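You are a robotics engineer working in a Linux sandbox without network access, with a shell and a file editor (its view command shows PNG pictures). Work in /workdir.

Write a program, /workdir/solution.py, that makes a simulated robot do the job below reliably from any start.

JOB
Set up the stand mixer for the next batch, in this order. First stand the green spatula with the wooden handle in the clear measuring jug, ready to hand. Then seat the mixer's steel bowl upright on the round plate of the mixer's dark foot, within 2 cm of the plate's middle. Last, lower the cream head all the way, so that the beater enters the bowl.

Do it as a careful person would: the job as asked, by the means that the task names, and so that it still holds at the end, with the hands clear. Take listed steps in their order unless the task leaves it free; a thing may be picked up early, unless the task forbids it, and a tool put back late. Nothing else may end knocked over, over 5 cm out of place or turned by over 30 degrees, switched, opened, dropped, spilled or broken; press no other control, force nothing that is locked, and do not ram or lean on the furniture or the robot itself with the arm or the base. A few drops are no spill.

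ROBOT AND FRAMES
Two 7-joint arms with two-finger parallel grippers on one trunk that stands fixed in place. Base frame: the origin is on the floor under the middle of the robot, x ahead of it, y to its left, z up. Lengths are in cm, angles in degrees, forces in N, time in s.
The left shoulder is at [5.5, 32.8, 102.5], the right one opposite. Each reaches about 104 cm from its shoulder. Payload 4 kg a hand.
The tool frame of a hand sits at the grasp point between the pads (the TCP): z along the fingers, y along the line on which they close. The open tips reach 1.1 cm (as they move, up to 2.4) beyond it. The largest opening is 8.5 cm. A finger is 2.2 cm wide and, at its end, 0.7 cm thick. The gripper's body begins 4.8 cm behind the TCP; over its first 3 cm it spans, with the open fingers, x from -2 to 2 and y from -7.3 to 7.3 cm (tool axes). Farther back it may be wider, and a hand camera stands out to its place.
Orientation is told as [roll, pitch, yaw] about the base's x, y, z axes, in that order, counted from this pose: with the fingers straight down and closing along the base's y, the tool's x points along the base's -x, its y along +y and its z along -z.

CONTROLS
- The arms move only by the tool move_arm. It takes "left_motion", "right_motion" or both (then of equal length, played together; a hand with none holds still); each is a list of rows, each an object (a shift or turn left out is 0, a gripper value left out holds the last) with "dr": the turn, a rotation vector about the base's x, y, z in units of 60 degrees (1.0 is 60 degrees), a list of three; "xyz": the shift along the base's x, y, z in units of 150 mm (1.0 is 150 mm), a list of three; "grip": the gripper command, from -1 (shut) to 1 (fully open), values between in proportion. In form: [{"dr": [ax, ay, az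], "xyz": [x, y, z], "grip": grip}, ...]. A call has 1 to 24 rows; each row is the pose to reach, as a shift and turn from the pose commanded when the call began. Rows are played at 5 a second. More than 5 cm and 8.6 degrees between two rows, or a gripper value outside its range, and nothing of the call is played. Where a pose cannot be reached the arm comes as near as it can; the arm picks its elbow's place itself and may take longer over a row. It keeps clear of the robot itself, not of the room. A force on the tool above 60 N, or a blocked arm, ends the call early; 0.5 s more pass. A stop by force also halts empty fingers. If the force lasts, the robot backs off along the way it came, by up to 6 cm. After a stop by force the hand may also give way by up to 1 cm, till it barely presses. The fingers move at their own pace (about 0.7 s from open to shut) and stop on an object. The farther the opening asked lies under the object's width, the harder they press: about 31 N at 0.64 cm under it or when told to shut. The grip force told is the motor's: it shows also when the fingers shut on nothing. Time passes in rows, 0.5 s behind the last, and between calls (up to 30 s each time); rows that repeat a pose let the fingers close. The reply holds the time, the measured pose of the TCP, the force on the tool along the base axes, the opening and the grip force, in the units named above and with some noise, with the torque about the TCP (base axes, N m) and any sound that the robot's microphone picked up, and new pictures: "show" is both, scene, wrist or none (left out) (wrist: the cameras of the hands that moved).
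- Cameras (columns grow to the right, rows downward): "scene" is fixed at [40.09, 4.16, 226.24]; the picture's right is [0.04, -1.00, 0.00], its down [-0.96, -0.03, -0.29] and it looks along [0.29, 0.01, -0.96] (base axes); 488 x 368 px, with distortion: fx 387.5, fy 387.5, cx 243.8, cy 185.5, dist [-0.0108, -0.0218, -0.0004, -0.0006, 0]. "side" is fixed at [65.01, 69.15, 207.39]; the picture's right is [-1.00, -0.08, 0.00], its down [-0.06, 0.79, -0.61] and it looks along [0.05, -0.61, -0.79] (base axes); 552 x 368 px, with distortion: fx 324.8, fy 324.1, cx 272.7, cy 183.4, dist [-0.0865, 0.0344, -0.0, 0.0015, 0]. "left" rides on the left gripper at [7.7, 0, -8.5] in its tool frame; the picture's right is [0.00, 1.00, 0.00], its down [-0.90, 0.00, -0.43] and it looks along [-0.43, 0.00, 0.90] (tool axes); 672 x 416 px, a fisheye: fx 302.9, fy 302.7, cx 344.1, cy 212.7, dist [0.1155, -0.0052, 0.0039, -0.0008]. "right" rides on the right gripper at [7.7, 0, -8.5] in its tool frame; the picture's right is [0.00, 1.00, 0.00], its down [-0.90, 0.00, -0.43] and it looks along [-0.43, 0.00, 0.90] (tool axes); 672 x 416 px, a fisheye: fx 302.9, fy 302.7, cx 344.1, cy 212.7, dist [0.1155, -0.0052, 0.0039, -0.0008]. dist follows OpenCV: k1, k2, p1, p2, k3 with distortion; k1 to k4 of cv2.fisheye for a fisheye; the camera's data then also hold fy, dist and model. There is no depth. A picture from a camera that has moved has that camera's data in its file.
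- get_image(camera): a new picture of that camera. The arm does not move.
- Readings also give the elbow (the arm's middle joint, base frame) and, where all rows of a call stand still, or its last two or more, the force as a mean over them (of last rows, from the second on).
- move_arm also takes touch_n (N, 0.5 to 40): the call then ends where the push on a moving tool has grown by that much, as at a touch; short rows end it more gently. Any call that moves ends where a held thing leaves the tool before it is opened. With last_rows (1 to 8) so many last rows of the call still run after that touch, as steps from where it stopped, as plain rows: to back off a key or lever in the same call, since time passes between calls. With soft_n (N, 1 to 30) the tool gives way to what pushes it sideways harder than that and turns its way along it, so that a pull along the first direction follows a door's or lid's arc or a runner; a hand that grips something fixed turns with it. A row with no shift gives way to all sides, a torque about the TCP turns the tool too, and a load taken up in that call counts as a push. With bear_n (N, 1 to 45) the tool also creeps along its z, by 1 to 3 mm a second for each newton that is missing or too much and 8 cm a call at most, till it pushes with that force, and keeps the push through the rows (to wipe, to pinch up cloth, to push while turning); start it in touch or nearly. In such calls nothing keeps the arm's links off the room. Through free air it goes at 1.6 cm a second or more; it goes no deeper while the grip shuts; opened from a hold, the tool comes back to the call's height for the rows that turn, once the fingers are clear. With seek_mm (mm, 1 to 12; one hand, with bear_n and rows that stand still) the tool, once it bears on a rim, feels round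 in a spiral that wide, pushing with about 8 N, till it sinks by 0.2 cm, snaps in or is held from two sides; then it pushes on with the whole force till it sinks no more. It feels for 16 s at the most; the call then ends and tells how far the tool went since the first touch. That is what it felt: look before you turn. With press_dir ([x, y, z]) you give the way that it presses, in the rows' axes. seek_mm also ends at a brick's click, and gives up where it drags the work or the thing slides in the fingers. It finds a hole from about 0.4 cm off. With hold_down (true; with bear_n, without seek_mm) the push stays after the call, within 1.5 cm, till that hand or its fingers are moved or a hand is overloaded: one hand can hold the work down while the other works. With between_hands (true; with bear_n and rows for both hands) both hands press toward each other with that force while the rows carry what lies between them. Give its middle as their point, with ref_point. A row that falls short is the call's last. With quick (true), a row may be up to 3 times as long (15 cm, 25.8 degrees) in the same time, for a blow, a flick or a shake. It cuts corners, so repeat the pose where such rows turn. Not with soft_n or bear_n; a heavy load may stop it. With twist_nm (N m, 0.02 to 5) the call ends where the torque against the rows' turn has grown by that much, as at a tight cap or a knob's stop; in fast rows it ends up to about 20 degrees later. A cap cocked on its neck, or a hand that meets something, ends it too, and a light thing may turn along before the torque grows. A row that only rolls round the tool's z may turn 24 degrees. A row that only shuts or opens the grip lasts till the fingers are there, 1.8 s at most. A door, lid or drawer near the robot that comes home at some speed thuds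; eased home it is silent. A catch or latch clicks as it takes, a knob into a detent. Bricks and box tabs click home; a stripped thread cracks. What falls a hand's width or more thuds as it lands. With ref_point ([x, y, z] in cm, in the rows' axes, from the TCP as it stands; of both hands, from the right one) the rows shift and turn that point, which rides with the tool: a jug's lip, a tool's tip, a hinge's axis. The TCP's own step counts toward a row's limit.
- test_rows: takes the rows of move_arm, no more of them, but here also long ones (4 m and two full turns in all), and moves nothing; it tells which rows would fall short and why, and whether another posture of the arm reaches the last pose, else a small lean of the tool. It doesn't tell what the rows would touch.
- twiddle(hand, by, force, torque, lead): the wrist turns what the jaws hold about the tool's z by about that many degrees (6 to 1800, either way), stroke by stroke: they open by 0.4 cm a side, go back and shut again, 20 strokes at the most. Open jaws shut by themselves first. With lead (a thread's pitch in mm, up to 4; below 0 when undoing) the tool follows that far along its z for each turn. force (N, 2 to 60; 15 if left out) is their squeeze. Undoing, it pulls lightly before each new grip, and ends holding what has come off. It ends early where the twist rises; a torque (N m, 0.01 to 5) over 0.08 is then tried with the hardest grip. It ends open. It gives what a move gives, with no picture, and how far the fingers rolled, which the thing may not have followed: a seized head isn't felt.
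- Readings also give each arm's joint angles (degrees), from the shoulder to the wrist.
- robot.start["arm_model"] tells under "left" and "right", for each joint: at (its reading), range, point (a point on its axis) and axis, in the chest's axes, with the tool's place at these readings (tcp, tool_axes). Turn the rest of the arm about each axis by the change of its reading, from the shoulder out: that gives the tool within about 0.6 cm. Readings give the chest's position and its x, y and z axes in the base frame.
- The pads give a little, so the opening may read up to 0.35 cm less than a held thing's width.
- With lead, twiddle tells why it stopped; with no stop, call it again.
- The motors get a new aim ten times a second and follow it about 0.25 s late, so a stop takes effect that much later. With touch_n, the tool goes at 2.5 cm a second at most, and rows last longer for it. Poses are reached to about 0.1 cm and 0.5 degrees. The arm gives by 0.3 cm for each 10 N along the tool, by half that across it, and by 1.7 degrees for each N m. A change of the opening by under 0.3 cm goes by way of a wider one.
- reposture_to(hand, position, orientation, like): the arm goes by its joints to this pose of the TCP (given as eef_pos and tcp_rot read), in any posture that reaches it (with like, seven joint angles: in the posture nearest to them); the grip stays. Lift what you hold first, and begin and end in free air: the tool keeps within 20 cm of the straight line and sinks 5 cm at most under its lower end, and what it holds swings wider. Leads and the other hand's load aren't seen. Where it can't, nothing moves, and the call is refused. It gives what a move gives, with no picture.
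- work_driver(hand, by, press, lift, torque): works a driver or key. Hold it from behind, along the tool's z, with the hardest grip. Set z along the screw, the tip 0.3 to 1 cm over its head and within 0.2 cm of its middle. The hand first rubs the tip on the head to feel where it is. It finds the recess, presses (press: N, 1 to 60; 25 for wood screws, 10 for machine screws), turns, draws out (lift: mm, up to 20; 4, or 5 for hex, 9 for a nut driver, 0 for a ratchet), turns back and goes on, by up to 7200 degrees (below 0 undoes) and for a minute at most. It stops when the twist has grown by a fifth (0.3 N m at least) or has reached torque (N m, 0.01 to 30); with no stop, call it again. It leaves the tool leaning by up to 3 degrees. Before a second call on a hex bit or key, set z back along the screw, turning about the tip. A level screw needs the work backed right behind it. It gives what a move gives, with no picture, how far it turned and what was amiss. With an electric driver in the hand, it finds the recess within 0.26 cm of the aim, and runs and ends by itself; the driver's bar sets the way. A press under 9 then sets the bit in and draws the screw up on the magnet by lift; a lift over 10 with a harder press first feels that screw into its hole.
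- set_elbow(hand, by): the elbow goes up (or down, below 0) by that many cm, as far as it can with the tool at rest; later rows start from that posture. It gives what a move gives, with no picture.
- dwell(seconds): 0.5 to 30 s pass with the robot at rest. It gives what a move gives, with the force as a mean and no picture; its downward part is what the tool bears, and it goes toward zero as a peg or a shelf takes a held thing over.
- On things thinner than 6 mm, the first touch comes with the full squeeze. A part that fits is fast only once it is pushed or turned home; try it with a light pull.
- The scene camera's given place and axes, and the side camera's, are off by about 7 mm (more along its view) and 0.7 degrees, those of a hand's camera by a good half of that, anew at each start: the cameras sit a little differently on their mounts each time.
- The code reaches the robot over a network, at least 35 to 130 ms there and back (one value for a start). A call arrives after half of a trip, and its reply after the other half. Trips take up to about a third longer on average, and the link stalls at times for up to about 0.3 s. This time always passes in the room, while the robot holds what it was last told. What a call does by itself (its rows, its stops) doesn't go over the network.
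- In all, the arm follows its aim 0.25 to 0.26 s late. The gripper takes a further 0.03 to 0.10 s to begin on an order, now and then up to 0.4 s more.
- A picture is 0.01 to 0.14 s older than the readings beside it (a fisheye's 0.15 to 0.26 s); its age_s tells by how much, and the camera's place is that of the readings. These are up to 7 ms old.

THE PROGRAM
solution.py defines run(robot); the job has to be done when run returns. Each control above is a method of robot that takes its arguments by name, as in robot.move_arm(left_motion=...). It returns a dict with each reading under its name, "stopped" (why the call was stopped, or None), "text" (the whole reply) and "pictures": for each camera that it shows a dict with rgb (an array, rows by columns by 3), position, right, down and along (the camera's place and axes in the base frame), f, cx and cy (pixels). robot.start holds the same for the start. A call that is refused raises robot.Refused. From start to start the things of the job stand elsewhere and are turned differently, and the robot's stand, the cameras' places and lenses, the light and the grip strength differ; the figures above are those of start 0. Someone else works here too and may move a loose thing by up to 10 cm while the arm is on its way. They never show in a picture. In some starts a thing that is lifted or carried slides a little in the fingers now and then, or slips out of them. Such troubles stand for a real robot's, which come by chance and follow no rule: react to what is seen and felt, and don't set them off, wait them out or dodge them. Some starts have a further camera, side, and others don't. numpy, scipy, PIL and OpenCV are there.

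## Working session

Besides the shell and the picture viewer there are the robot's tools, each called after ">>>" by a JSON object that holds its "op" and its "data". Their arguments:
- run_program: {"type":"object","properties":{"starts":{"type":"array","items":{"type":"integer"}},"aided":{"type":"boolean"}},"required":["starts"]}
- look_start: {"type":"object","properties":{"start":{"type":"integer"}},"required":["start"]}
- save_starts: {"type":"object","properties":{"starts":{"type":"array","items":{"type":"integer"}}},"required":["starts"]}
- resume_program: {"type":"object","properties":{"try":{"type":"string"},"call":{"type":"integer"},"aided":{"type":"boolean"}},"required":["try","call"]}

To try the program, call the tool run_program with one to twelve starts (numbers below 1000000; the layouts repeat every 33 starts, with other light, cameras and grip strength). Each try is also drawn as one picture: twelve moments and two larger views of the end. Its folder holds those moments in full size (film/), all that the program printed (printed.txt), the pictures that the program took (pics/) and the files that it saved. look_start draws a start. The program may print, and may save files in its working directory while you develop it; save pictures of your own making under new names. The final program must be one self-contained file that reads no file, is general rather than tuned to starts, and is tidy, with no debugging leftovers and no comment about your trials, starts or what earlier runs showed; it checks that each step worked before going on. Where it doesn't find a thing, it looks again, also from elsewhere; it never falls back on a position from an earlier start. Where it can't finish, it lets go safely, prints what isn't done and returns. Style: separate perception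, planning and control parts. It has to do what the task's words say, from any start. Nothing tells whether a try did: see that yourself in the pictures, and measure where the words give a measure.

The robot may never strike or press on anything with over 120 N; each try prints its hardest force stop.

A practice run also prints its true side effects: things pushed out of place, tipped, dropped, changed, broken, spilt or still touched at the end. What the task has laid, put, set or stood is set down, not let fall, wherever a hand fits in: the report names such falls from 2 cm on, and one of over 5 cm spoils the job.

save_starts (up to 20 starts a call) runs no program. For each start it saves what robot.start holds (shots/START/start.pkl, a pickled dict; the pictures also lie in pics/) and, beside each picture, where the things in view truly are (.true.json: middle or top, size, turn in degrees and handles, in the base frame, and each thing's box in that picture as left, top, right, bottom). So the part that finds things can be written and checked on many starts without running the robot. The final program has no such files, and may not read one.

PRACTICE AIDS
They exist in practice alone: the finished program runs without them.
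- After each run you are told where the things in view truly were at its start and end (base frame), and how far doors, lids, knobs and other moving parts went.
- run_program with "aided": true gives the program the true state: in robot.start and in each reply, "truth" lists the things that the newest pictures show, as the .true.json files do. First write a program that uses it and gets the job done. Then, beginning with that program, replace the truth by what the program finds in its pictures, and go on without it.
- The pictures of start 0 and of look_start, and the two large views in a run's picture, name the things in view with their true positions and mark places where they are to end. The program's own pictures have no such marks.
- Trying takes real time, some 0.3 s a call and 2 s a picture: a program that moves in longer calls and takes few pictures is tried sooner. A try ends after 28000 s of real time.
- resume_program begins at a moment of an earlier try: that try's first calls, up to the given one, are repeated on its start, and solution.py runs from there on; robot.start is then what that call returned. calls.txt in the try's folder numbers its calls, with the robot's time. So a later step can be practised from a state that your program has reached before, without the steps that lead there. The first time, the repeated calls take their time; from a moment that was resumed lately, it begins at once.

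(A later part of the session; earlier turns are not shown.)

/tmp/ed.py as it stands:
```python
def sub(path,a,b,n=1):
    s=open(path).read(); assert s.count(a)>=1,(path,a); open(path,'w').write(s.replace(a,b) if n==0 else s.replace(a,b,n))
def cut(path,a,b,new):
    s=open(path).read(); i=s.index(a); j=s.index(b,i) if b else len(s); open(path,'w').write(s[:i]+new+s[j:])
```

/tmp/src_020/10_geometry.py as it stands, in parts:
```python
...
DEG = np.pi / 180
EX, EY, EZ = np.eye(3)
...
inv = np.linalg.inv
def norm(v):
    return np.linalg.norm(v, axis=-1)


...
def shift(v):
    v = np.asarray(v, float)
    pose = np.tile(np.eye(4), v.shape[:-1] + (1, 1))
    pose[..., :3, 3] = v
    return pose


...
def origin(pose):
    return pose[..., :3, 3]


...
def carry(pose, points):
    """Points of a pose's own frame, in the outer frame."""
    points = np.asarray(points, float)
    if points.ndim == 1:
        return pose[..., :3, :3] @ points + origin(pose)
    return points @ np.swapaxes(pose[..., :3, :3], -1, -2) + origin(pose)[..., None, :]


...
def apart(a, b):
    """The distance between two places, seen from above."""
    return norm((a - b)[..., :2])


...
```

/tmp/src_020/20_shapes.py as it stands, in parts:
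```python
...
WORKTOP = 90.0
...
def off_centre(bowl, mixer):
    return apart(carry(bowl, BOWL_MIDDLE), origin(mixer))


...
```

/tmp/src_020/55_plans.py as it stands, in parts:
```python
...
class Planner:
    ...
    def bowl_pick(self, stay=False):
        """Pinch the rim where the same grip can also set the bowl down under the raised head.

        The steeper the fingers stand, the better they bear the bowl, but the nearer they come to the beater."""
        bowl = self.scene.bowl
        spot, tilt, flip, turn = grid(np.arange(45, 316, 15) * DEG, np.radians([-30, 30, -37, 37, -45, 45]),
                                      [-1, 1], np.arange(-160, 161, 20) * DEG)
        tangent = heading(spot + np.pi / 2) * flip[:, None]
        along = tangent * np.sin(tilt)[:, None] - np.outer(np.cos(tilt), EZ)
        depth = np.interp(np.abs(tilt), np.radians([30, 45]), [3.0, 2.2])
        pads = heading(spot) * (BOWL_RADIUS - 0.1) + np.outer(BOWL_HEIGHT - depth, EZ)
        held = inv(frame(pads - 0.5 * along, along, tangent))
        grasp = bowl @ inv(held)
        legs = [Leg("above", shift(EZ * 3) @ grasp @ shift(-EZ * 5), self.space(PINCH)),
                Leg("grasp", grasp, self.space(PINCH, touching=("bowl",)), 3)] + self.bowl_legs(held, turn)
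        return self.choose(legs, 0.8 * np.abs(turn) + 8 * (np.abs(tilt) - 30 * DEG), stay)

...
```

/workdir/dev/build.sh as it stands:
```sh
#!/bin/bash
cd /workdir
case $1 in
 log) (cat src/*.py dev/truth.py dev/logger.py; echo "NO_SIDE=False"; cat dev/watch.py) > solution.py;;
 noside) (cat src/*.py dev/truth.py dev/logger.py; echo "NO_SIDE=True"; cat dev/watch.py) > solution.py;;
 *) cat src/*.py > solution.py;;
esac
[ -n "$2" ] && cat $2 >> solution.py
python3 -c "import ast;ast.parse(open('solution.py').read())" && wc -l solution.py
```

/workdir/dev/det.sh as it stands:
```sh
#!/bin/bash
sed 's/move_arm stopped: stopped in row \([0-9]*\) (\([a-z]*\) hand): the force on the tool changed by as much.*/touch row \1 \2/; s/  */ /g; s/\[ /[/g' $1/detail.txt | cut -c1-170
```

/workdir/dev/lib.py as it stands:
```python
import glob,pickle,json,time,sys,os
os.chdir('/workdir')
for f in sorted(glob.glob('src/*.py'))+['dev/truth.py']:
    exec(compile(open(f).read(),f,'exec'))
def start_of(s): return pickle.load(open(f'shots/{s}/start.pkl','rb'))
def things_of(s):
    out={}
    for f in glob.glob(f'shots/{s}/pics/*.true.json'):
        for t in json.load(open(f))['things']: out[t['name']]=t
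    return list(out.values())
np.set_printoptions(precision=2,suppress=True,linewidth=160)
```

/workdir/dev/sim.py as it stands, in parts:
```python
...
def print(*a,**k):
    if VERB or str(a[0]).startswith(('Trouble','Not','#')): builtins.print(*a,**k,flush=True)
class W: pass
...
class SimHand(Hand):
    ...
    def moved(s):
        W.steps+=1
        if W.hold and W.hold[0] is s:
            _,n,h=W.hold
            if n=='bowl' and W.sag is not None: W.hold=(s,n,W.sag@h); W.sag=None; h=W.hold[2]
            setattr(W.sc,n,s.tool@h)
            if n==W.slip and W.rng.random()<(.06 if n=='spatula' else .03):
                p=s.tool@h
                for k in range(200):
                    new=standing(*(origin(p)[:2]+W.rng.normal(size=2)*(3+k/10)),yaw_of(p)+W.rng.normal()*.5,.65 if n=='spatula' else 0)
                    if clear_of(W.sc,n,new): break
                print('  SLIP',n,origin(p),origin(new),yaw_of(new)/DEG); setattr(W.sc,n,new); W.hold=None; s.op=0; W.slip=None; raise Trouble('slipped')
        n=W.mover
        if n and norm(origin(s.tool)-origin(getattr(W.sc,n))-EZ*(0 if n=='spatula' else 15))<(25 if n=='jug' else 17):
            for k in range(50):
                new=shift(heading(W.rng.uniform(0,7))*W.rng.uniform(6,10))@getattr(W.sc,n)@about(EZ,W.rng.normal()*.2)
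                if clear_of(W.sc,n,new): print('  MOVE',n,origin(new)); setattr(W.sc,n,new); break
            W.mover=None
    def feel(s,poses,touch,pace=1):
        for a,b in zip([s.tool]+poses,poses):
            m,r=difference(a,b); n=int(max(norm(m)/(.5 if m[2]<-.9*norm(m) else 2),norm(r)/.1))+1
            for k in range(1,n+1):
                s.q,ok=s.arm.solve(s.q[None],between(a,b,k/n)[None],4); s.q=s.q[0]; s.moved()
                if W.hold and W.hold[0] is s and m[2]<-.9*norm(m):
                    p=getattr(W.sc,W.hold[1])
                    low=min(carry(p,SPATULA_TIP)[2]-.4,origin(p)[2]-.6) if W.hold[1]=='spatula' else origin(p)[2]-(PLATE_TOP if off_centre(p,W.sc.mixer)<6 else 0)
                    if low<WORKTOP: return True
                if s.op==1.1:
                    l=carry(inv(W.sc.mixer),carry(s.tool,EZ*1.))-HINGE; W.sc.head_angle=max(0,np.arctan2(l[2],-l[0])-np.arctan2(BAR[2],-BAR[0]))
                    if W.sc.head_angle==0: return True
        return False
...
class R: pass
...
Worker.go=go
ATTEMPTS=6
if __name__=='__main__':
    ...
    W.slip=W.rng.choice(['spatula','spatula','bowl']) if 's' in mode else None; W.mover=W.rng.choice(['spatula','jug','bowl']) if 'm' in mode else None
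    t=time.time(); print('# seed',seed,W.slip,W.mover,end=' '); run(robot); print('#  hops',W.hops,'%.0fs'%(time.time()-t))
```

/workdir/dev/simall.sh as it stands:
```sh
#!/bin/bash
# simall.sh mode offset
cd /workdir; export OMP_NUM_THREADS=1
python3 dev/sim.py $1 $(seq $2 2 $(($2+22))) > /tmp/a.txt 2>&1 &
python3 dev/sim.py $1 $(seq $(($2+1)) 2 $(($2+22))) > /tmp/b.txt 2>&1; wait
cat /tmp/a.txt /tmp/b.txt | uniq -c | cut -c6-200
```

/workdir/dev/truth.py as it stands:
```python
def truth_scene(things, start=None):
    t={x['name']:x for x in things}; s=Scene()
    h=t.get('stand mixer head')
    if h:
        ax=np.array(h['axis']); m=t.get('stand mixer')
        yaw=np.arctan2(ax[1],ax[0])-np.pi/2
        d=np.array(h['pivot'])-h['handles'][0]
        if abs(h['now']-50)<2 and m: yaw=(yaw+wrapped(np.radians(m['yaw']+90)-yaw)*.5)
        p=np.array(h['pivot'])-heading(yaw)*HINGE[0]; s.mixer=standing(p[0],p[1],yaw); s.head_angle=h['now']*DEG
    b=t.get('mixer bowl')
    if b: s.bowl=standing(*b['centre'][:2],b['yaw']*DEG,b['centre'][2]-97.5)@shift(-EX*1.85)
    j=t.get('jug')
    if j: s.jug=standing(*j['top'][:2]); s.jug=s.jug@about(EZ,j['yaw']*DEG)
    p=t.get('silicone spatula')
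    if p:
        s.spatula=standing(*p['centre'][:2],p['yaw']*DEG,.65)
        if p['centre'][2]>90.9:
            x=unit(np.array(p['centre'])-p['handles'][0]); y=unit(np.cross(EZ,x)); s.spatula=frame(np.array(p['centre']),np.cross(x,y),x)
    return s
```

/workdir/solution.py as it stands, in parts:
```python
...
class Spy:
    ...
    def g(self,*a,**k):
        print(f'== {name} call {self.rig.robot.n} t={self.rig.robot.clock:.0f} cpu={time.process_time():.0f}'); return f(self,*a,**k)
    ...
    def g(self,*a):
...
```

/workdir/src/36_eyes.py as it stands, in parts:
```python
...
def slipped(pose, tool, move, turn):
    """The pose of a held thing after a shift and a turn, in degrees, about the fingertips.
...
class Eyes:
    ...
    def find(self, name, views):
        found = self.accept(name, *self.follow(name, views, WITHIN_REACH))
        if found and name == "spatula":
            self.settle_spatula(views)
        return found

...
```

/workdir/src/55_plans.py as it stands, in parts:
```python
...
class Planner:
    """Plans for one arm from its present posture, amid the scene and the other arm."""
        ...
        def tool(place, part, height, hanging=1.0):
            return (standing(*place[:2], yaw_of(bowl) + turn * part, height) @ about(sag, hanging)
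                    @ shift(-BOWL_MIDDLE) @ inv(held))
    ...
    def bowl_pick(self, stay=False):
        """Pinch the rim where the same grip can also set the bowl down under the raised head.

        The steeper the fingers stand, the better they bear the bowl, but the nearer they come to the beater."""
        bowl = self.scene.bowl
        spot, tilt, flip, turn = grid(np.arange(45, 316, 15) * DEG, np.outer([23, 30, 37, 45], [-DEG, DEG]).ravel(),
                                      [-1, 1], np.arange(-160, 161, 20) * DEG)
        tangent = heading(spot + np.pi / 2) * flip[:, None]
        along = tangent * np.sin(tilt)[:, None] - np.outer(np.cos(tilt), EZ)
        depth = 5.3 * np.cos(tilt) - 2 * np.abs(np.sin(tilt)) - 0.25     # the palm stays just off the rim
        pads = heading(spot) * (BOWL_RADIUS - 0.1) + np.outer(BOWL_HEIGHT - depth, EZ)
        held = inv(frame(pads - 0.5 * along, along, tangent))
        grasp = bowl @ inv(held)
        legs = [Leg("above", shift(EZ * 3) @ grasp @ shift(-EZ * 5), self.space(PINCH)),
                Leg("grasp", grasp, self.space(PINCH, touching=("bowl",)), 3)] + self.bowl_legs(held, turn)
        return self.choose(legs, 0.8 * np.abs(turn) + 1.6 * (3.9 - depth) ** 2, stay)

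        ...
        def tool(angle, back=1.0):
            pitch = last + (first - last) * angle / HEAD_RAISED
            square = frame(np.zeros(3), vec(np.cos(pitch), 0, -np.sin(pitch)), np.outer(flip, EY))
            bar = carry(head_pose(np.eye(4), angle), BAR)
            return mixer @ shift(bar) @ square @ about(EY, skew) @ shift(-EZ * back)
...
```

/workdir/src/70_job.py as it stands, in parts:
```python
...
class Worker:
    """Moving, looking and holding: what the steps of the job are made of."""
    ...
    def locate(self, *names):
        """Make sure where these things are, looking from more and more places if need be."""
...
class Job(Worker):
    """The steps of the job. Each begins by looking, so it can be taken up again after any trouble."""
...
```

```bash
cd /workdir; python3 - <<'E'
exec(open('/tmp/ed.py').read())
sub('dev/sim.py',"""            if n==W.slip and""","""            if n=='bowl' and getattr(W,'hang',0) and origin(s.tool@h)[2]>95.5 and W.rng.random()<.15:
                W.hang=0; W.hold=(s,n,inv(s.tool)@slipped(s.tool@h,s.tool,-EZ*3.4,-EX*30)); W.sc.bowl=s.tool@W.hold[2]; print('# HANG at %.0f'%off_centre(W.sc.bowl,W.sc.mixer),end=' '); return
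            if n==W.slip and""")
sub('dev/sim.py',"""    t=time.time(); print('# seed'""","""    W.hang='h' in mode; t=time.time(); print('# seed'""")
sub('dev/sim.py',"""                if W.hold and W.hold[0] is s and m[2]<-.9*norm(m):""","""                if W.hold and W.hold[0] is s and W.hold[1]=='bowl' and touch==12: W.hold=(s,'bowl',inv(s.tool)@W.job.hold.home@shift(EZ))
                if W.hold and W.hold[0] is s and m[2]<-.9*norm(m):""")
sub('dev/sim.py',"ATTEMPTS=6","""_br=Planner.bowl_return
def br(self,hold):
    p=_br(self,hold); W.job=R(); W.job.hold=hold
    print('# return',p and round(p.cost,1),p and 'sweep %.0f'%apart(origin(p.poses['over']),origin(p.poses['low'])),end=' '); return p
Planner.bowl_return=br
_pu=Worker.pick_up
def pu(self,hand,name,planning):
    _pu(self,hand,name,planning)
    if name=='bowl': print('# %s tilt %.0f'%(hand.name,np.arccos(-inv(self.hold.held)[2,2])/DEG),end=' ')
Worker.pick_up=pu
ATTEMPTS=6""")
E
dev/simall.sh h 100
```

```text
 1 # seed 100 None None # left tilt 30 # HANG at 33 # return 6.3 sweep 11 Trouble: the bowl has slid in the fingers.
 1 # left tilt 30 #  hops 69 14s
 1 # seed 102 None None # left tilt 30 # HANG at 35 # return 0.9 sweep 16 Trouble: the bowl has slid in the fingers.
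 1 # left tilt 30 #  hops 79 15s
 1 # seed 104 None None # left tilt 30 # HANG at 33 # return 1.7 sweep 16 Trouble: the bowl has slid in the fingers.
 1 # left tilt 30 #  hops 65 16s
 1 # seed 106 None None # left tilt 30 # HANG at 28 # return 1.7 sweep 16 Trouble: the bowl has slid in the fingers.
 1 # left tilt 30 #  hops 67 11s
 1 # seed 108 None None # left tilt 30 # HANG at 27 # return 0.9 sweep 16 Trouble: the bowl has slid in the fingers.
 1 # left tilt 30 #  hops 73 18s
 1 # seed 110 None None # right tilt 30 # HANG at 56 # return 0.4 sweep 16 Trouble: the bowl has slid in the fingers.
 1 # right tilt 30 #  hops 67 16s
 1 # seed 112 None None # left tilt 37 # HANG at 35 # return 0.6 sweep 16 Trouble: the bowl has slid in the fingers.
 1 # left tilt 37 #  hops 74 13s
 1 # seed 114 None None # left tilt 37 # HANG at 18 # return 1.0 sweep 16 Trouble: the bowl has slid in the fingers.
 1 # left tilt 37 #  hops 62 14s
 1 # seed 116 None None # left tilt 30 # HANG at 37 # return 1.7 sweep 16 Trouble: the bowl has slid in the fingers.
 1 # left tilt 30 #  hops 66 18s
 1 # seed 118 None None # left tilt 30 # HANG at 36 # return 1.2 sweep 16 Trouble: the bowl has slid in the fingers.
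 1 # left tilt 30 #  hops 91 16s
 1 # seed 120 None None # left tilt 30 # HANG at 38 # return 0.4 sweep 16 Trouble: the bowl has slid in the fingers.
 1 # left tilt 30 #  hops 68 12s
 1 # seed 122 None None #   go failed left ['lower_spatula', 'watch_jug', 'peer'] plan 11.1 Trouble: the left arm can't get to where it is needed.
 1 #   go failed left ['lower_spatula', 'watch_jug', 'peer'] plan 12.9 Trouble: the left arm can't get to where it is needed.
 1 # left tilt 30 # HANG at 26 # return 1.6 sweep 16 Trouble: the bowl has slid in the fingers.
 1 # left tilt 30 #  hops 69 29s
 1 # seed 101 None None # left tilt 30 # HANG at 20 # return 0.4 sweep 16 Trouble: the bowl has slid in the fingers.
 1 # left tilt 30 #  hops 59 17s
 1 # seed 103 None None # left tilt 30 # HANG at 30 # return 1.7 sweep 16 Trouble: the bowl has slid in the fingers.
 1 # left tilt 30 #  hops 66 13s
 1 # seed 105 None None # left tilt 30 # HANG at 30 # return 2.1 sweep 16 Trouble: the bowl has slid in the fingers.
 1 # left tilt 30 #  hops 67 11s
 1 # seed 107 None None # left tilt 30 # HANG at 45 # return 4.6 sweep 16 Trouble: the bowl has slid in the fingers.
 1 # left tilt 30 #  hops 77 14s
 1 # seed 109 None None # left tilt 30 # HANG at 42 # return 1.0 sweep 16 Trouble: the bowl has slid in the fingers.
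 1 # left tilt 30 #  hops 74 14s
 1 # seed 111 None None # left tilt 30 # HANG at 20 # return 0.6 sweep 16 Trouble: the bowl has slid in the fingers.
 1 # left tilt 30 #  hops 91 17s
 1 # seed 113 None None # left tilt 30 # HANG at 34 # return 1.2 sweep 16 Trouble: the bowl has slid in the fingers.
 1 # left tilt 30 #  hops 70 13s
 1 # seed 115 None None # left tilt 30 # HANG at 36 # return 1.2 sweep 16 Trouble: the bowl has slid in the fingers.
 1 # left tilt 30 #  hops 73 15s
 1 # seed 117 None None # left tilt 30 # HANG at 44 # return 1.1 sweep 16 Trouble: the bowl has slid in the fingers.
 1 # left tilt 30 #  hops 64 12s
 1 # seed 119 None None # left tilt 30 # HANG at 23 # return 1.4 sweep 16 Trouble: the bowl has slid in the fingers.
 1 # left tilt 30 #  hops 71 13s
 1 # seed 121 None None # left tilt 30 # HANG at 46 # return 0.6 sweep 16 Trouble: the bowl has slid in the fingers.
 1 # left tilt 30 #  hops 66 13s
```

```bash
cd /workdir; python3 - <<'E'
exec(open('/tmp/ed.py').read())
P='src/55_plans.py'
sub(P,'''np.outer([23, 30, 37, 45], [-DEG, DEG]).ravel(),''','''np.radians([-30, 30, -37, 37, -45, 45]),''')
E
cat > dev/shallow.py <<'E'

# ---- dev test: the first grip on the bowl is too shallow; the spatula is skipped
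_ra=Worker.reach_around; _first=[True]
def _reach(hand,name,plan):
    if name=='bowl' and _first:
        _first.pop(); tips=carry(plan.poses['grasp'],EZ*2.4)
        plan.poses['grasp']=shift(EZ*(WORKTOP+14.6-tips[2]))@plan.poses['grasp']
    _ra(hand,name,plan)
Worker.reach_around=staticmethod(_reach)
def stand_spatula(self): self.eyes.find('spatula',self.locate())
Job.stand_spatula=stand_spatula
E
dev/build.sh log dev/shallow.py
```

```text
2389 solution.py
```

>>> {"op": "run_program", "data": {"starts": [12,1,7,10], "aided": true}}

```text
start 12: the simulator could not run this start; take another

start 1: the simulator could not run this start; take another

start 7: the simulator could not run this start; take another

start 10: the simulator could not run this start; take another
```

```bash
cd /workdir; df -h /workdir /tmp | cat; free -m; ps aux --sort=-%mem | head -6 | cut -c1-160; ls runs | tail -6; du -sh runs data; mkdir -p /tmp/imp && cd /tmp/imp && python3 -c "
import runpy,time; t=time.time(); g=runpy.run_path('/workdir/solution.py'); print('loads', callable(g['run']), round(time.time()-t,1))"
```

```text
Filesystem      Size  Used Avail Use% Mounted on
/dev/vda        252G  6.9G   75G   9% /
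/dev/vda        252G  6.9G   75G   9% /
               total        used        free      shared  buff/cache   available
Mem:            3987         353        3320          13         544        3633
Swap:              0           0           0
USER       PID %CPU %MEM    VSZ   RSS TTY      STAT START   TIME COMMAND
root         1  0.3  0.3  69680 14232 ?        S<Ll 16:44   1:17 /process_api --firecracker-init --addr 0.0.0.0:2024 --max-ws-buffer-size 32768 --block-local-co
agent      560  0.0  0.1   6120  5156 ?        Ss   16:44   0:00 bash /dev/fd/3
agent     7060  0.0  0.1   7112  4200 ?        R    22:08   0:00 ps aux --sort=-%mem
agent     7062  0.0  0.0   7696  3460 ?        S    22:08   0:00 cut -c1-160
020_start14
020_start20
020_start36
020_start45
020_start53
020_start7
3.7G	runs
1.8G	data
loads True 0.3
```

>>> {"op": "run_program", "data": {"starts": [34], "aided": true}}

```text
start 34: the program ran to its end; ended at 209 s after 163 calls; force stops 0; side effects: none; picture: runs/022_start34/film.png
truly, at the start (base frame, cm): silicone spatula middle [52.0, -15.5, 90.6], turned 92.0 degrees; jug top [80.7, -21.7, 90.4], turned 3.0 degrees; mixer bowl middle [66.5, 27.0, 97.5], turned 0.0 degrees; stand mixer middle [79.7, 0.0, 101.2], turned -90.0 degrees; stand mixer head middle [89.3, 0.0, 126.2], turned to 50.0 degrees (shut 0.0, open 50.0); dial middle [64.7, 61.0, 94.8], turned to 0.0 degrees (shut 0.0, open 355.0); kitchen timer middle [64.7, 61.0, 91.7], turned -90.0 degrees
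truly, at the end (base frame, cm): silicone spatula middle [52.0, -15.5, 90.6], turned 92.0 degrees; jug top [80.7, -21.7, 90.4], turned 3.0 degrees; mixer bowl middle [72.1, -0.9, 101.6], turned -121.0 degrees; stand mixer middle [79.7, 0.0, 101.2], turned -90.0 degrees; stand mixer head middle [80.8, 0.0, 118.6], turned to -0.0 degrees (shut 0.0, open 50.0)
truly, parts that move: stand mixer head turns from 0 (shut) to 50 (open) degrees: 50 at the start, -0 to 50 on the way, -0 at the end; dial turns from 0 (shut) to 355 (open) degrees: 0 at the start, 0 to 0 on the way, 0 at the end; stand mixer beater turns from 0 (shut) to 180 (open) degrees: 0 at the start, 0 to 0 on the way, 0 at the end; stand mixer speed dial turns from 0 (shut) to 120 (open) degrees: 0 at the start, 0 to 0 on the way, 0 at the end
   [56] move_arm stopped: stopped in row 7 (left hand): the held thing left the tool; the commanded pose is now the measured one
Trouble: the left arm stopped: stopped in row 7 (left hand): the held thing left the tool; the commanded pose is now the measured one.
Done: the spatula stands in the jug, the bowl is on the plate and the head is down.
== end call 163 t=208 cpu=50 pictures 91
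```

```bash
cd /workdir; dev/det.sh runs/022_start34 | sed -n '/== seat_bowl/,/== lower_head/p' | cut -c1-150 | head -24; sed -i 's/WORKTOP+14.6/WORKTOP+14.0/' dev/shallow.py; dev/build.sh log dev/shallow.py
```

```text
== seat_bowl call 30 t=43 cpu=10
 find mixer v16+4 True s0.59 1.1s [72.84 -0.17 89.94] yaw -0 tilt 0 err [0.14 -0.17 -0.06] 0.1deg
 find bowl v16+4 True s0.48 1.1s [64.9 26.91 89.92] yaw 1 tilt 0 err [0.24 -0.03 -0.07] 1.4deg
 track bowl v20+4 True s0.50 0.6s [64.96 26.89 89.92] yaw 2 tilt 0 err [0.29 -0.03 -0.08] 1.5deg
 see_bowl_handle bowl v20+4 s0.00 0.2s [65. 26.89 89.91] yaw 2 tilt 0 err [0.33 -0.02 -0.08] 1.6deg
 track bowl v24+1 True s0.63 0.2s [64.92 27.09 89.92] yaw 2 tilt 0 err [0.25 0.18 -0.08] 1.6deg
 home 5.52 [-0.12 0.21 -0.05] [0.03 0.14 0.02]
 track bowl v25+1 True s0.63 0.2s [64.87 27.04 89.92] yaw 2 tilt 0 err [0.19 0.13 -0.07] 1.6deg
 home 5.53 [-0. -0.13 0.04] [-0.06 0.11 -0.08]
 track bowl v26+1 True s0.60 0.1s [64.85 27.01 89.92] yaw 2 tilt 0 err [0.17 0.1 -0.07] 1.5deg
 in_hand bowl v27+4 s0.48 0.7s [65.2 30.09 90.56] yaw 6 tilt 11 shifted [0.34 3.12 -1.96] err [0.31 0.12 -0.2 ] 1.4deg
 track mixer v27+4 True s0.52 1.0s [72.84 -0.1 89.95] yaw -0 tilt 0 err [0.14 -0.1 -0.05] 0.1deg
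 [56] move_arm stopped: stopped in row 7 (left hand): the held thing left the tool; the commanded pose is now the measured one
Trouble: the left arm stopped: stopped in row 7 (left hand): the held thing left the tool; the commanded pose is now the measured one.
== seat_bowl call 58 t=78 cpu=20
 find mixer v31+4 True s0.56 1.2s [72.87 -0.13 89.95] yaw -0 tilt 0 err [0.17 -0.13 -0.05] 0.1deg
 find bowl v31+4 True s0.48 1.1s [65.33 42.21 90.05] yaw 12 tilt 0 shifted [-0.04 12.51 0.05] err [0.75 1.57 0.05] 55.6deg <<<<<<
 track bowl v35+4 True s0.50 0.6s [65.28 42.27 90.01] yaw 12 tilt 0 err [0.69 1.65 0.01] 56.1deg <<<<<<
 see_bowl_handle bowl v35+4 s0.00 0.2s [65.27 42.28 89.98] yaw -41 tilt 0 err [0.27 0.06 -0.02] 2.7deg
 track bowl v39+1 True s0.56 0.1s [65.15 42.13 89.93] yaw -41 tilt 0 err [0.15 -0.08 -0.07] 2.7deg
 home 5.13 [-0.15 -0.12 0.01] [-0.03 0.12 -0.13]
 track bowl v40+1 True s0.56 0.1s [65.15 42.13 89.94] yaw -41 tilt 0 err [0.16 -0.08 -0.06] 2.7deg
 home 5.13 [0.1 -0.06 -0.11] [0.07 0.2 -0.16]
 track bowl v41+1 True s0.45 0.1s [65.2 42.09 89.94] yaw -41 tilt 0 err [0.2 -0.13 -0.06] 2.7deg
2389 solution.py
```

>>> {"op": "run_program", "data": {"starts": [78,34,40,43], "aided": true}}

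```text
start 78: the program ran to its end; ended at 763 s after 532 calls; force stops 0; side effects: mixer bowl tipped; picture: runs/023_start78/film.png
truly, at the start (base frame, cm): silicone spatula middle [58.6, -8.1, 90.6], turned -75.0 degrees; jug top [71.6, -34.3, 90.4], turned -143.0 degrees; mixer bowl middle [65.6, 30.1, 97.5], turned 0.0 degrees; stand mixer middle [83.0, -1.6, 101.2], turned -5.0 degrees; stand mixer head middle [83.8, 8.0, 126.2], turned to 49.9 degrees (shut 0.0, open 50.0); measuring jug middle [70.4, -35.2, 97.2], turned -143.0 degrees
truly, at the end (base frame, cm): silicone spatula middle [58.6, -8.1, 90.6], turned -75.0 degrees; jug top [71.6, -34.3, 90.4], turned -143.0 degrees; mixer bowl middle [79.7, 34.7, 97.1], turned -10.0 degrees; stand mixer middle [83.0, -1.6, 101.2], turned -5.0 degrees; stand mixer head middle [83.8, 8.0, 126.2], turned to 49.9 degrees (shut 0.0, open 50.0)
truly, parts that move: stand mixer head turns from 0 (shut) to 50 (open) degrees: 49.9 at the start, 49.9 to 49.9 on the way, 49.9 at the end; dial turns from 0 (shut) to 355 (open) degrees: 0 at the start, 0 to 0 on the way, 0 at the end; stand mixer beater turns from 0 (shut) to 180 (open) degrees: 0 at the start, 0 to 0 on the way, 0 at the end; stand mixer speed dial turns from 0 (shut) to 120 (open) degrees: 0 at the start, 0 to 0 on the way, 0 at the end
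   [68] reposture_to stopped: stopped (left hand): the held thing left the tool; the commanded pose is now the measured one
Trouble: the left arm stopped: stopped (left hand): the held thing left the tool; the commanded pose is now the measured one.
Trouble: the bowl can't be found.
Trouble: the bowl can't be found.
Trouble: the bowl can't be found.
Trouble: the bowl can't be found.
Trouble: the bowl can't be found.
Trouble: the bowl can't be found.
Trouble: the bowl can't be found.
Trouble: the bowl can't be found.
Trouble: the bowl can't be found.
Trouble: the bowl can't be found.
Trouble: the bowl can't be found.
Trouble: the bowl can't be found.
Trouble: the bowl can't be found.
Trouble: the bowl can't be found.
Trouble: the bowl can't be found.
Trouble: the bowl can't be found.
Trouble: the bowl can't be found.
Trouble: the bowl can't be found.
Trouble: the bowl can't be found.
Trouble: the bowl can't be found.
Trouble: the bowl can't be found.
Trouble: the bowl can't be found.
Trouble: the bowl can't be found.
Trouble: the bowl can't be found.
Not done: seat the bowl on the plate; lower the head
== end call 532 t=763 cpu=194 pictures 223

start 34: the program ran to its end; ended at 236 s after 183 calls; force stops 0; side effects: none; picture: runs/023_start34/film.png
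truly, at the start (base frame, cm): silicone spatula middle [52.0, -15.5, 90.6], turned 92.0 degrees; jug top [80.7, -21.7, 90.4], turned 3.0 degrees; mixer bowl middle [66.5, 27.0, 97.5], turned 0.0 degrees; stand mixer middle [79.7, 0.0, 101.2], turned -90.0 degrees; stand mixer head middle [89.3, 0.0, 126.2], turned to 50.0 degrees (shut 0.0, open 50.0); dial middle [64.7, 61.0, 94.8], turned to 0.0 degrees (shut 0.0, open 355.0); kitchen timer middle [64.7, 61.0, 91.7], turned -90.0 degrees
truly, at the end (base frame, cm): silicone spatula middle [52.0, -15.5, 90.6], turned 92.0 degrees; jug top [80.7, -21.7, 90.4], turned 3.0 degrees; mixer bowl middle [73.2, 0.8, 101.6], turned 61.0 degrees; stand mixer middle [79.7, 0.0, 101.2], turned -90.0 degrees; stand mixer head middle [80.8, 0.0, 118.6], turned to -0.0 degrees (shut 0.0, open 50.0)
truly, parts that move: stand mixer head turns from 0 (shut) to 50 (open) degrees: 50 at the start, -0 to 50 on the way, -0 at the end; dial turns from 0 (shut) to 355 (open) degrees: 0 at the start, 0 to 0 on the way, 0 at the end; stand mixer beater turns from 0 (shut) to 180 (open) degrees: 0 at the start, -16.5 to 0 on the way, -16.5 at the end; stand mixer speed dial turns from 0 (shut) to 120 (open) degrees: 0 at the start, 0 to 0 on the way, 0 at the end
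Trouble: the left hand touched something on its way.
Trouble: the bowl can't be brought to the plate with this grip.
Done: the spatula stands in the jug, the bowl is on the plate and the head is down.
== end call 183 t=236 cpu=56 pictures 100

start 40: the program ran to its end; ended at 789 s after 534 calls; force stops 0; side effects: mixer bowl tipped; picture: runs/023_start40/film.png
truly, at the start (base frame, cm): silicone spatula middle [49.3, -3.7, 90.6], turned 77.0 degrees; jug top [57.5, -27.7, 90.4], turned -166.0 degrees; mixer bowl middle [74.4, 34.0, 97.5], turned 0.0 degrees; stand mixer middle [74.2, 1.3, 101.2], turned 1.0 degrees; stand mixer head middle [73.9, 10.9, 126.2], turned to 49.9 degrees (shut 0.0, open 50.0); measuring jug middle [56.1, -28.0, 97.2], turned -166.0 degrees
truly, at the end (base frame, cm): silicone spatula middle [49.3, -3.7, 90.6], turned 77.0 degrees; jug top [57.5, -27.7, 90.4], turned -166.0 degrees; mixer bowl middle [62.7, 50.0, 97.1], turned -28.0 degrees; stand mixer middle [74.2, 1.3, 101.2], turned 1.0 degrees; stand mixer head middle [73.9, 10.9, 126.2], turned to 49.9 degrees (shut 0.0, open 50.0); measuring jug middle [56.1, -28.0, 97.2], turned -166.0 degrees; stand mixer beater middle [74.4, -6.1, 122.4], turned to 0.0 degrees (shut 0.0, open 180.0); stand mixer speed dial middle [81.1, 16.0, 120.6], turned to 0.0 degrees (shut 0.0, open 120.0)
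truly, parts that move: stand mixer head turns from 0 (shut) to 50 (open) degrees: 49.9 at the start, 49.9 to 49.9 on the way, 49.9 at the end; stand mixer speed dial turns from 0 (shut) to 120 (open) degrees: 0 at the start, 0 to 0 on the way, 0 at the end; stand mixer beater turns from 0 (shut) to 180 (open) degrees: 0 at the start, 0 to 0 on the way, 0 at the end; dial turns from 0 (shut) to 355 (open) degrees: 0 at the start, 0 to 0 on the way, 0 at the end
   [61] reposture_to stopped: stopped (left hand): the held thing left the tool; the commanded pose is now the measured one
Trouble: the left arm stopped: stopped (left hand): the held thing left the tool; the commanded pose is now the measured one.
Trouble: the bowl can't be found.
Trouble: the bowl can't be found.
Trouble: the bowl can't be found.
Trouble: the bowl can't be found.
Trouble: the bowl can't be found.
Trouble: the bowl can't be found.
Trouble: the bowl can't be found.
Trouble: the bowl can't be found.
Trouble: the bowl can't be found.
Trouble: the bowl can't be found.
Trouble: the bowl can't be found.
Trouble: the bowl can't be found.
Trouble: the bowl can't be found.
Trouble: the bowl can't be found.
Trouble: the bowl can't be found.
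Trouble: the bowl can't be found.
Trouble: the bowl can't be found.
Trouble: the bowl can't be found.
Trouble: the bowl can't be found.
Trouble: the bowl can't be found.
Trouble: the bowl can't be found.
Trouble: the bowl can't be found.
Trouble: the bowl can't be found.
Trouble: the bowl can't be found.
Not done: seat the bowl on the plate; lower the head
== end call 534 t=789 cpu=195 pictures 223

start 43: the program ran to its end; ended at 698 s after 499 calls; force stops 0; side effects: mixer bowl tipped; picture: runs/023_start43/film.png
truly, at the start (base frame, cm): silicone spatula middle [15.2, -59.3, 90.6], turned -130.0 degrees; jug top [41.2, -88.2, 90.4], turned 36.0 degrees; mixer bowl middle [62.5, -22.9, 97.5], turned -45.0 degrees; stand mixer middle [66.4, -64.3, 101.2], turned -53.0 degrees; stand mixer head middle [74.0, -58.4, 126.2], turned to 49.9 degrees (shut 0.0, open 50.0); measuring jug middle [42.4, -87.3, 97.2], turned 36.0 degrees; paper bread bag middle [23.1, -103.7, 104.5]; stand mixer beater middle [60.5, -68.8, 122.4], turned to 0.0 degrees (shut 0.0, open 180.0)
truly, at the end (base frame, cm): silicone spatula middle [15.2, -59.3, 90.6], turned -130.0 degrees; jug top [41.2, -88.2, 90.4], turned 36.0 degrees; mixer bowl middle [70.0, -13.2, 97.3], turned -53.0 degrees; stand mixer middle [66.4, -64.3, 101.2], turned -53.0 degrees; stand mixer head middle [74.0, -58.4, 126.2], turned to 49.9 degrees (shut 0.0, open 50.0); stand mixer beater middle [60.5, -68.8, 122.4], turned to 0.0 degrees (shut 0.0, open 180.0)
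truly, parts that move: stand mixer head turns from 0 (shut) to 50 (open) degrees: 49.9 at the start, 49.9 to 49.9 on the way, 49.9 at the end; stand mixer beater turns from 0 (shut) to 180 (open) degrees: 0 at the start, 0 to 0 on the way, 0 at the end; dial turns from 0 (shut) to 355 (open) degrees: 0 at the start, 0 to 0 on the way, 0 at the end
   [54] move_arm stopped: stopped in row 6 (right hand): the held thing left the tool; the commanded pose is now the measured one
Trouble: the right arm stopped: stopped in row 6 (right hand): the held thing left the tool; the commanded pose is now the measured one.
Trouble: the bowl doesn't show where it is expected.
Trouble: the bowl doesn't show where it is expected.
Trouble: the bowl doesn't show where it is expected.
Trouble: the bowl doesn't show where it is expected.
Trouble: the bowl doesn't show where it is expected.
Trouble: the bowl doesn't show where it is expected.
Trouble: the bowl doesn't show where it is expected.
Trouble: the bowl doesn't show where it is expected.
Trouble: the bowl doesn't show where it is expected.
Trouble: the bowl doesn't show where it is expected.
Trouble: the bowl doesn't show where it is expected.
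Trouble: the bowl doesn't show where it is expected.
Trouble: the bowl doesn't show where it is expected.
Trouble: the bowl doesn't show where it is expected.
Trouble: the bowl doesn't show where it is expected.
Trouble: the bowl doesn't show where it is expected.
Trouble: the bowl doesn't show where it is expected.
Trouble: the bowl doesn't show where it is expected.
Trouble: the bowl doesn't show where it is expected.
Trouble: the bowl doesn't show where it is expected.
Trouble: the bowl doesn't show where it is expected.
Trouble: the bowl doesn't show where it is expected.
Trouble: the bowl doesn't show where it is expected.
Trouble: the bowl doesn't show where it is expected.
Not done: seat the bowl on the plate; lower the head
== end call 499 t=698 cpu=105 pictures 223
```

```bash
cd /workdir; ls; ls src dev; wc -l src/*.py; ls runs | tail -20; cat dev/build.sh
```

```text
data
dev
pics
runs
shots
solution.py
src
start0
dev:
aided.py
b1.py
b2.py
b3.py
bag.py
base.py
build.sh
cal.py
cam.py
crop.py
det.sh
ex1.py
ex2.py
ex3.py
ex4.py
ex5.py
ex6.py
ex7.py
f1.py
g1.py
g2.py
g3.py
g4.py
h1.py
h2.py
h3.py
h4.py
h5.py
h6.py
h7.py
h8.py
handle_set.pkl
j1.py
j2.py
j3.py
j4.py
j5.py
j6.py
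j7.py
j8.py
jug_set.pkl
k1.py
k2.py
kin0.py
lib.py
logger.py
logs.py
m0.png
m1.png
m2.png
m3.png
m_scene.png
m_side.png
mont.py
mv.py
o1.py
p1.py
q1.py
q2.py
r1.py
r2.py
r3.py
r4.py
r5.py
r6.py
r7.py
replay.py
res.py
room.py
s1.py
s2.py
s3.py
s4.py
s5.py
s6.py
s7.py
s8.py
s9.py
shallow.py
show.py
sim.py
simall.sh
summ.py
t.png
t2.png
t3.png
tile.py
truth.py
v1.py
v2.py
vis.py
watch.py
why.py
why_lib.py

src:
10_geometry.py
20_shapes.py
30_models.py
32_view.py
34_search.py
36_eyes.py
40_kinematics.py
50_motion.py
55_plans.py
60_control.py
70_job.py
   127 src/10_geometry.py
    63 src/20_shapes.py
   112 src/30_models.py
   270 src/32_view.py
   251 src/34_search.py
   167 src/36_eyes.py
   258 src/40_kinematics.py
   159 src/50_motion.py
   269 src/55_plans.py
   120 src/60_control.py
   476 src/70_job.py
  2272 total
019_start19
019_start20
019_start21
019_start22
019_start33
019_start36
019_start51
020_start1
020_start12
020_start14
020_start20
020_start36
020_start45
020_start53
020_start7
022_start34
023_start34
023_start40
023_start43
023_start78
#!/bin/bash
cd /workdir
case $1 in
 log) (cat src/*.py dev/truth.py dev/logger.py; echo "NO_SIDE=False"; cat dev/watch.py) > solution.py;;
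 noside) (cat src/*.py dev/truth.py dev/logger.py; echo "NO_SIDE=True"; cat dev/watch.py) > solution.py;;
 *) cat src/*.py > solution.py;;
esac
[ -n "$2" ] && cat $2 >> solution.py
python3 -c "import ast;ast.parse(open('solution.py').read())" && wc -l solution.py
```

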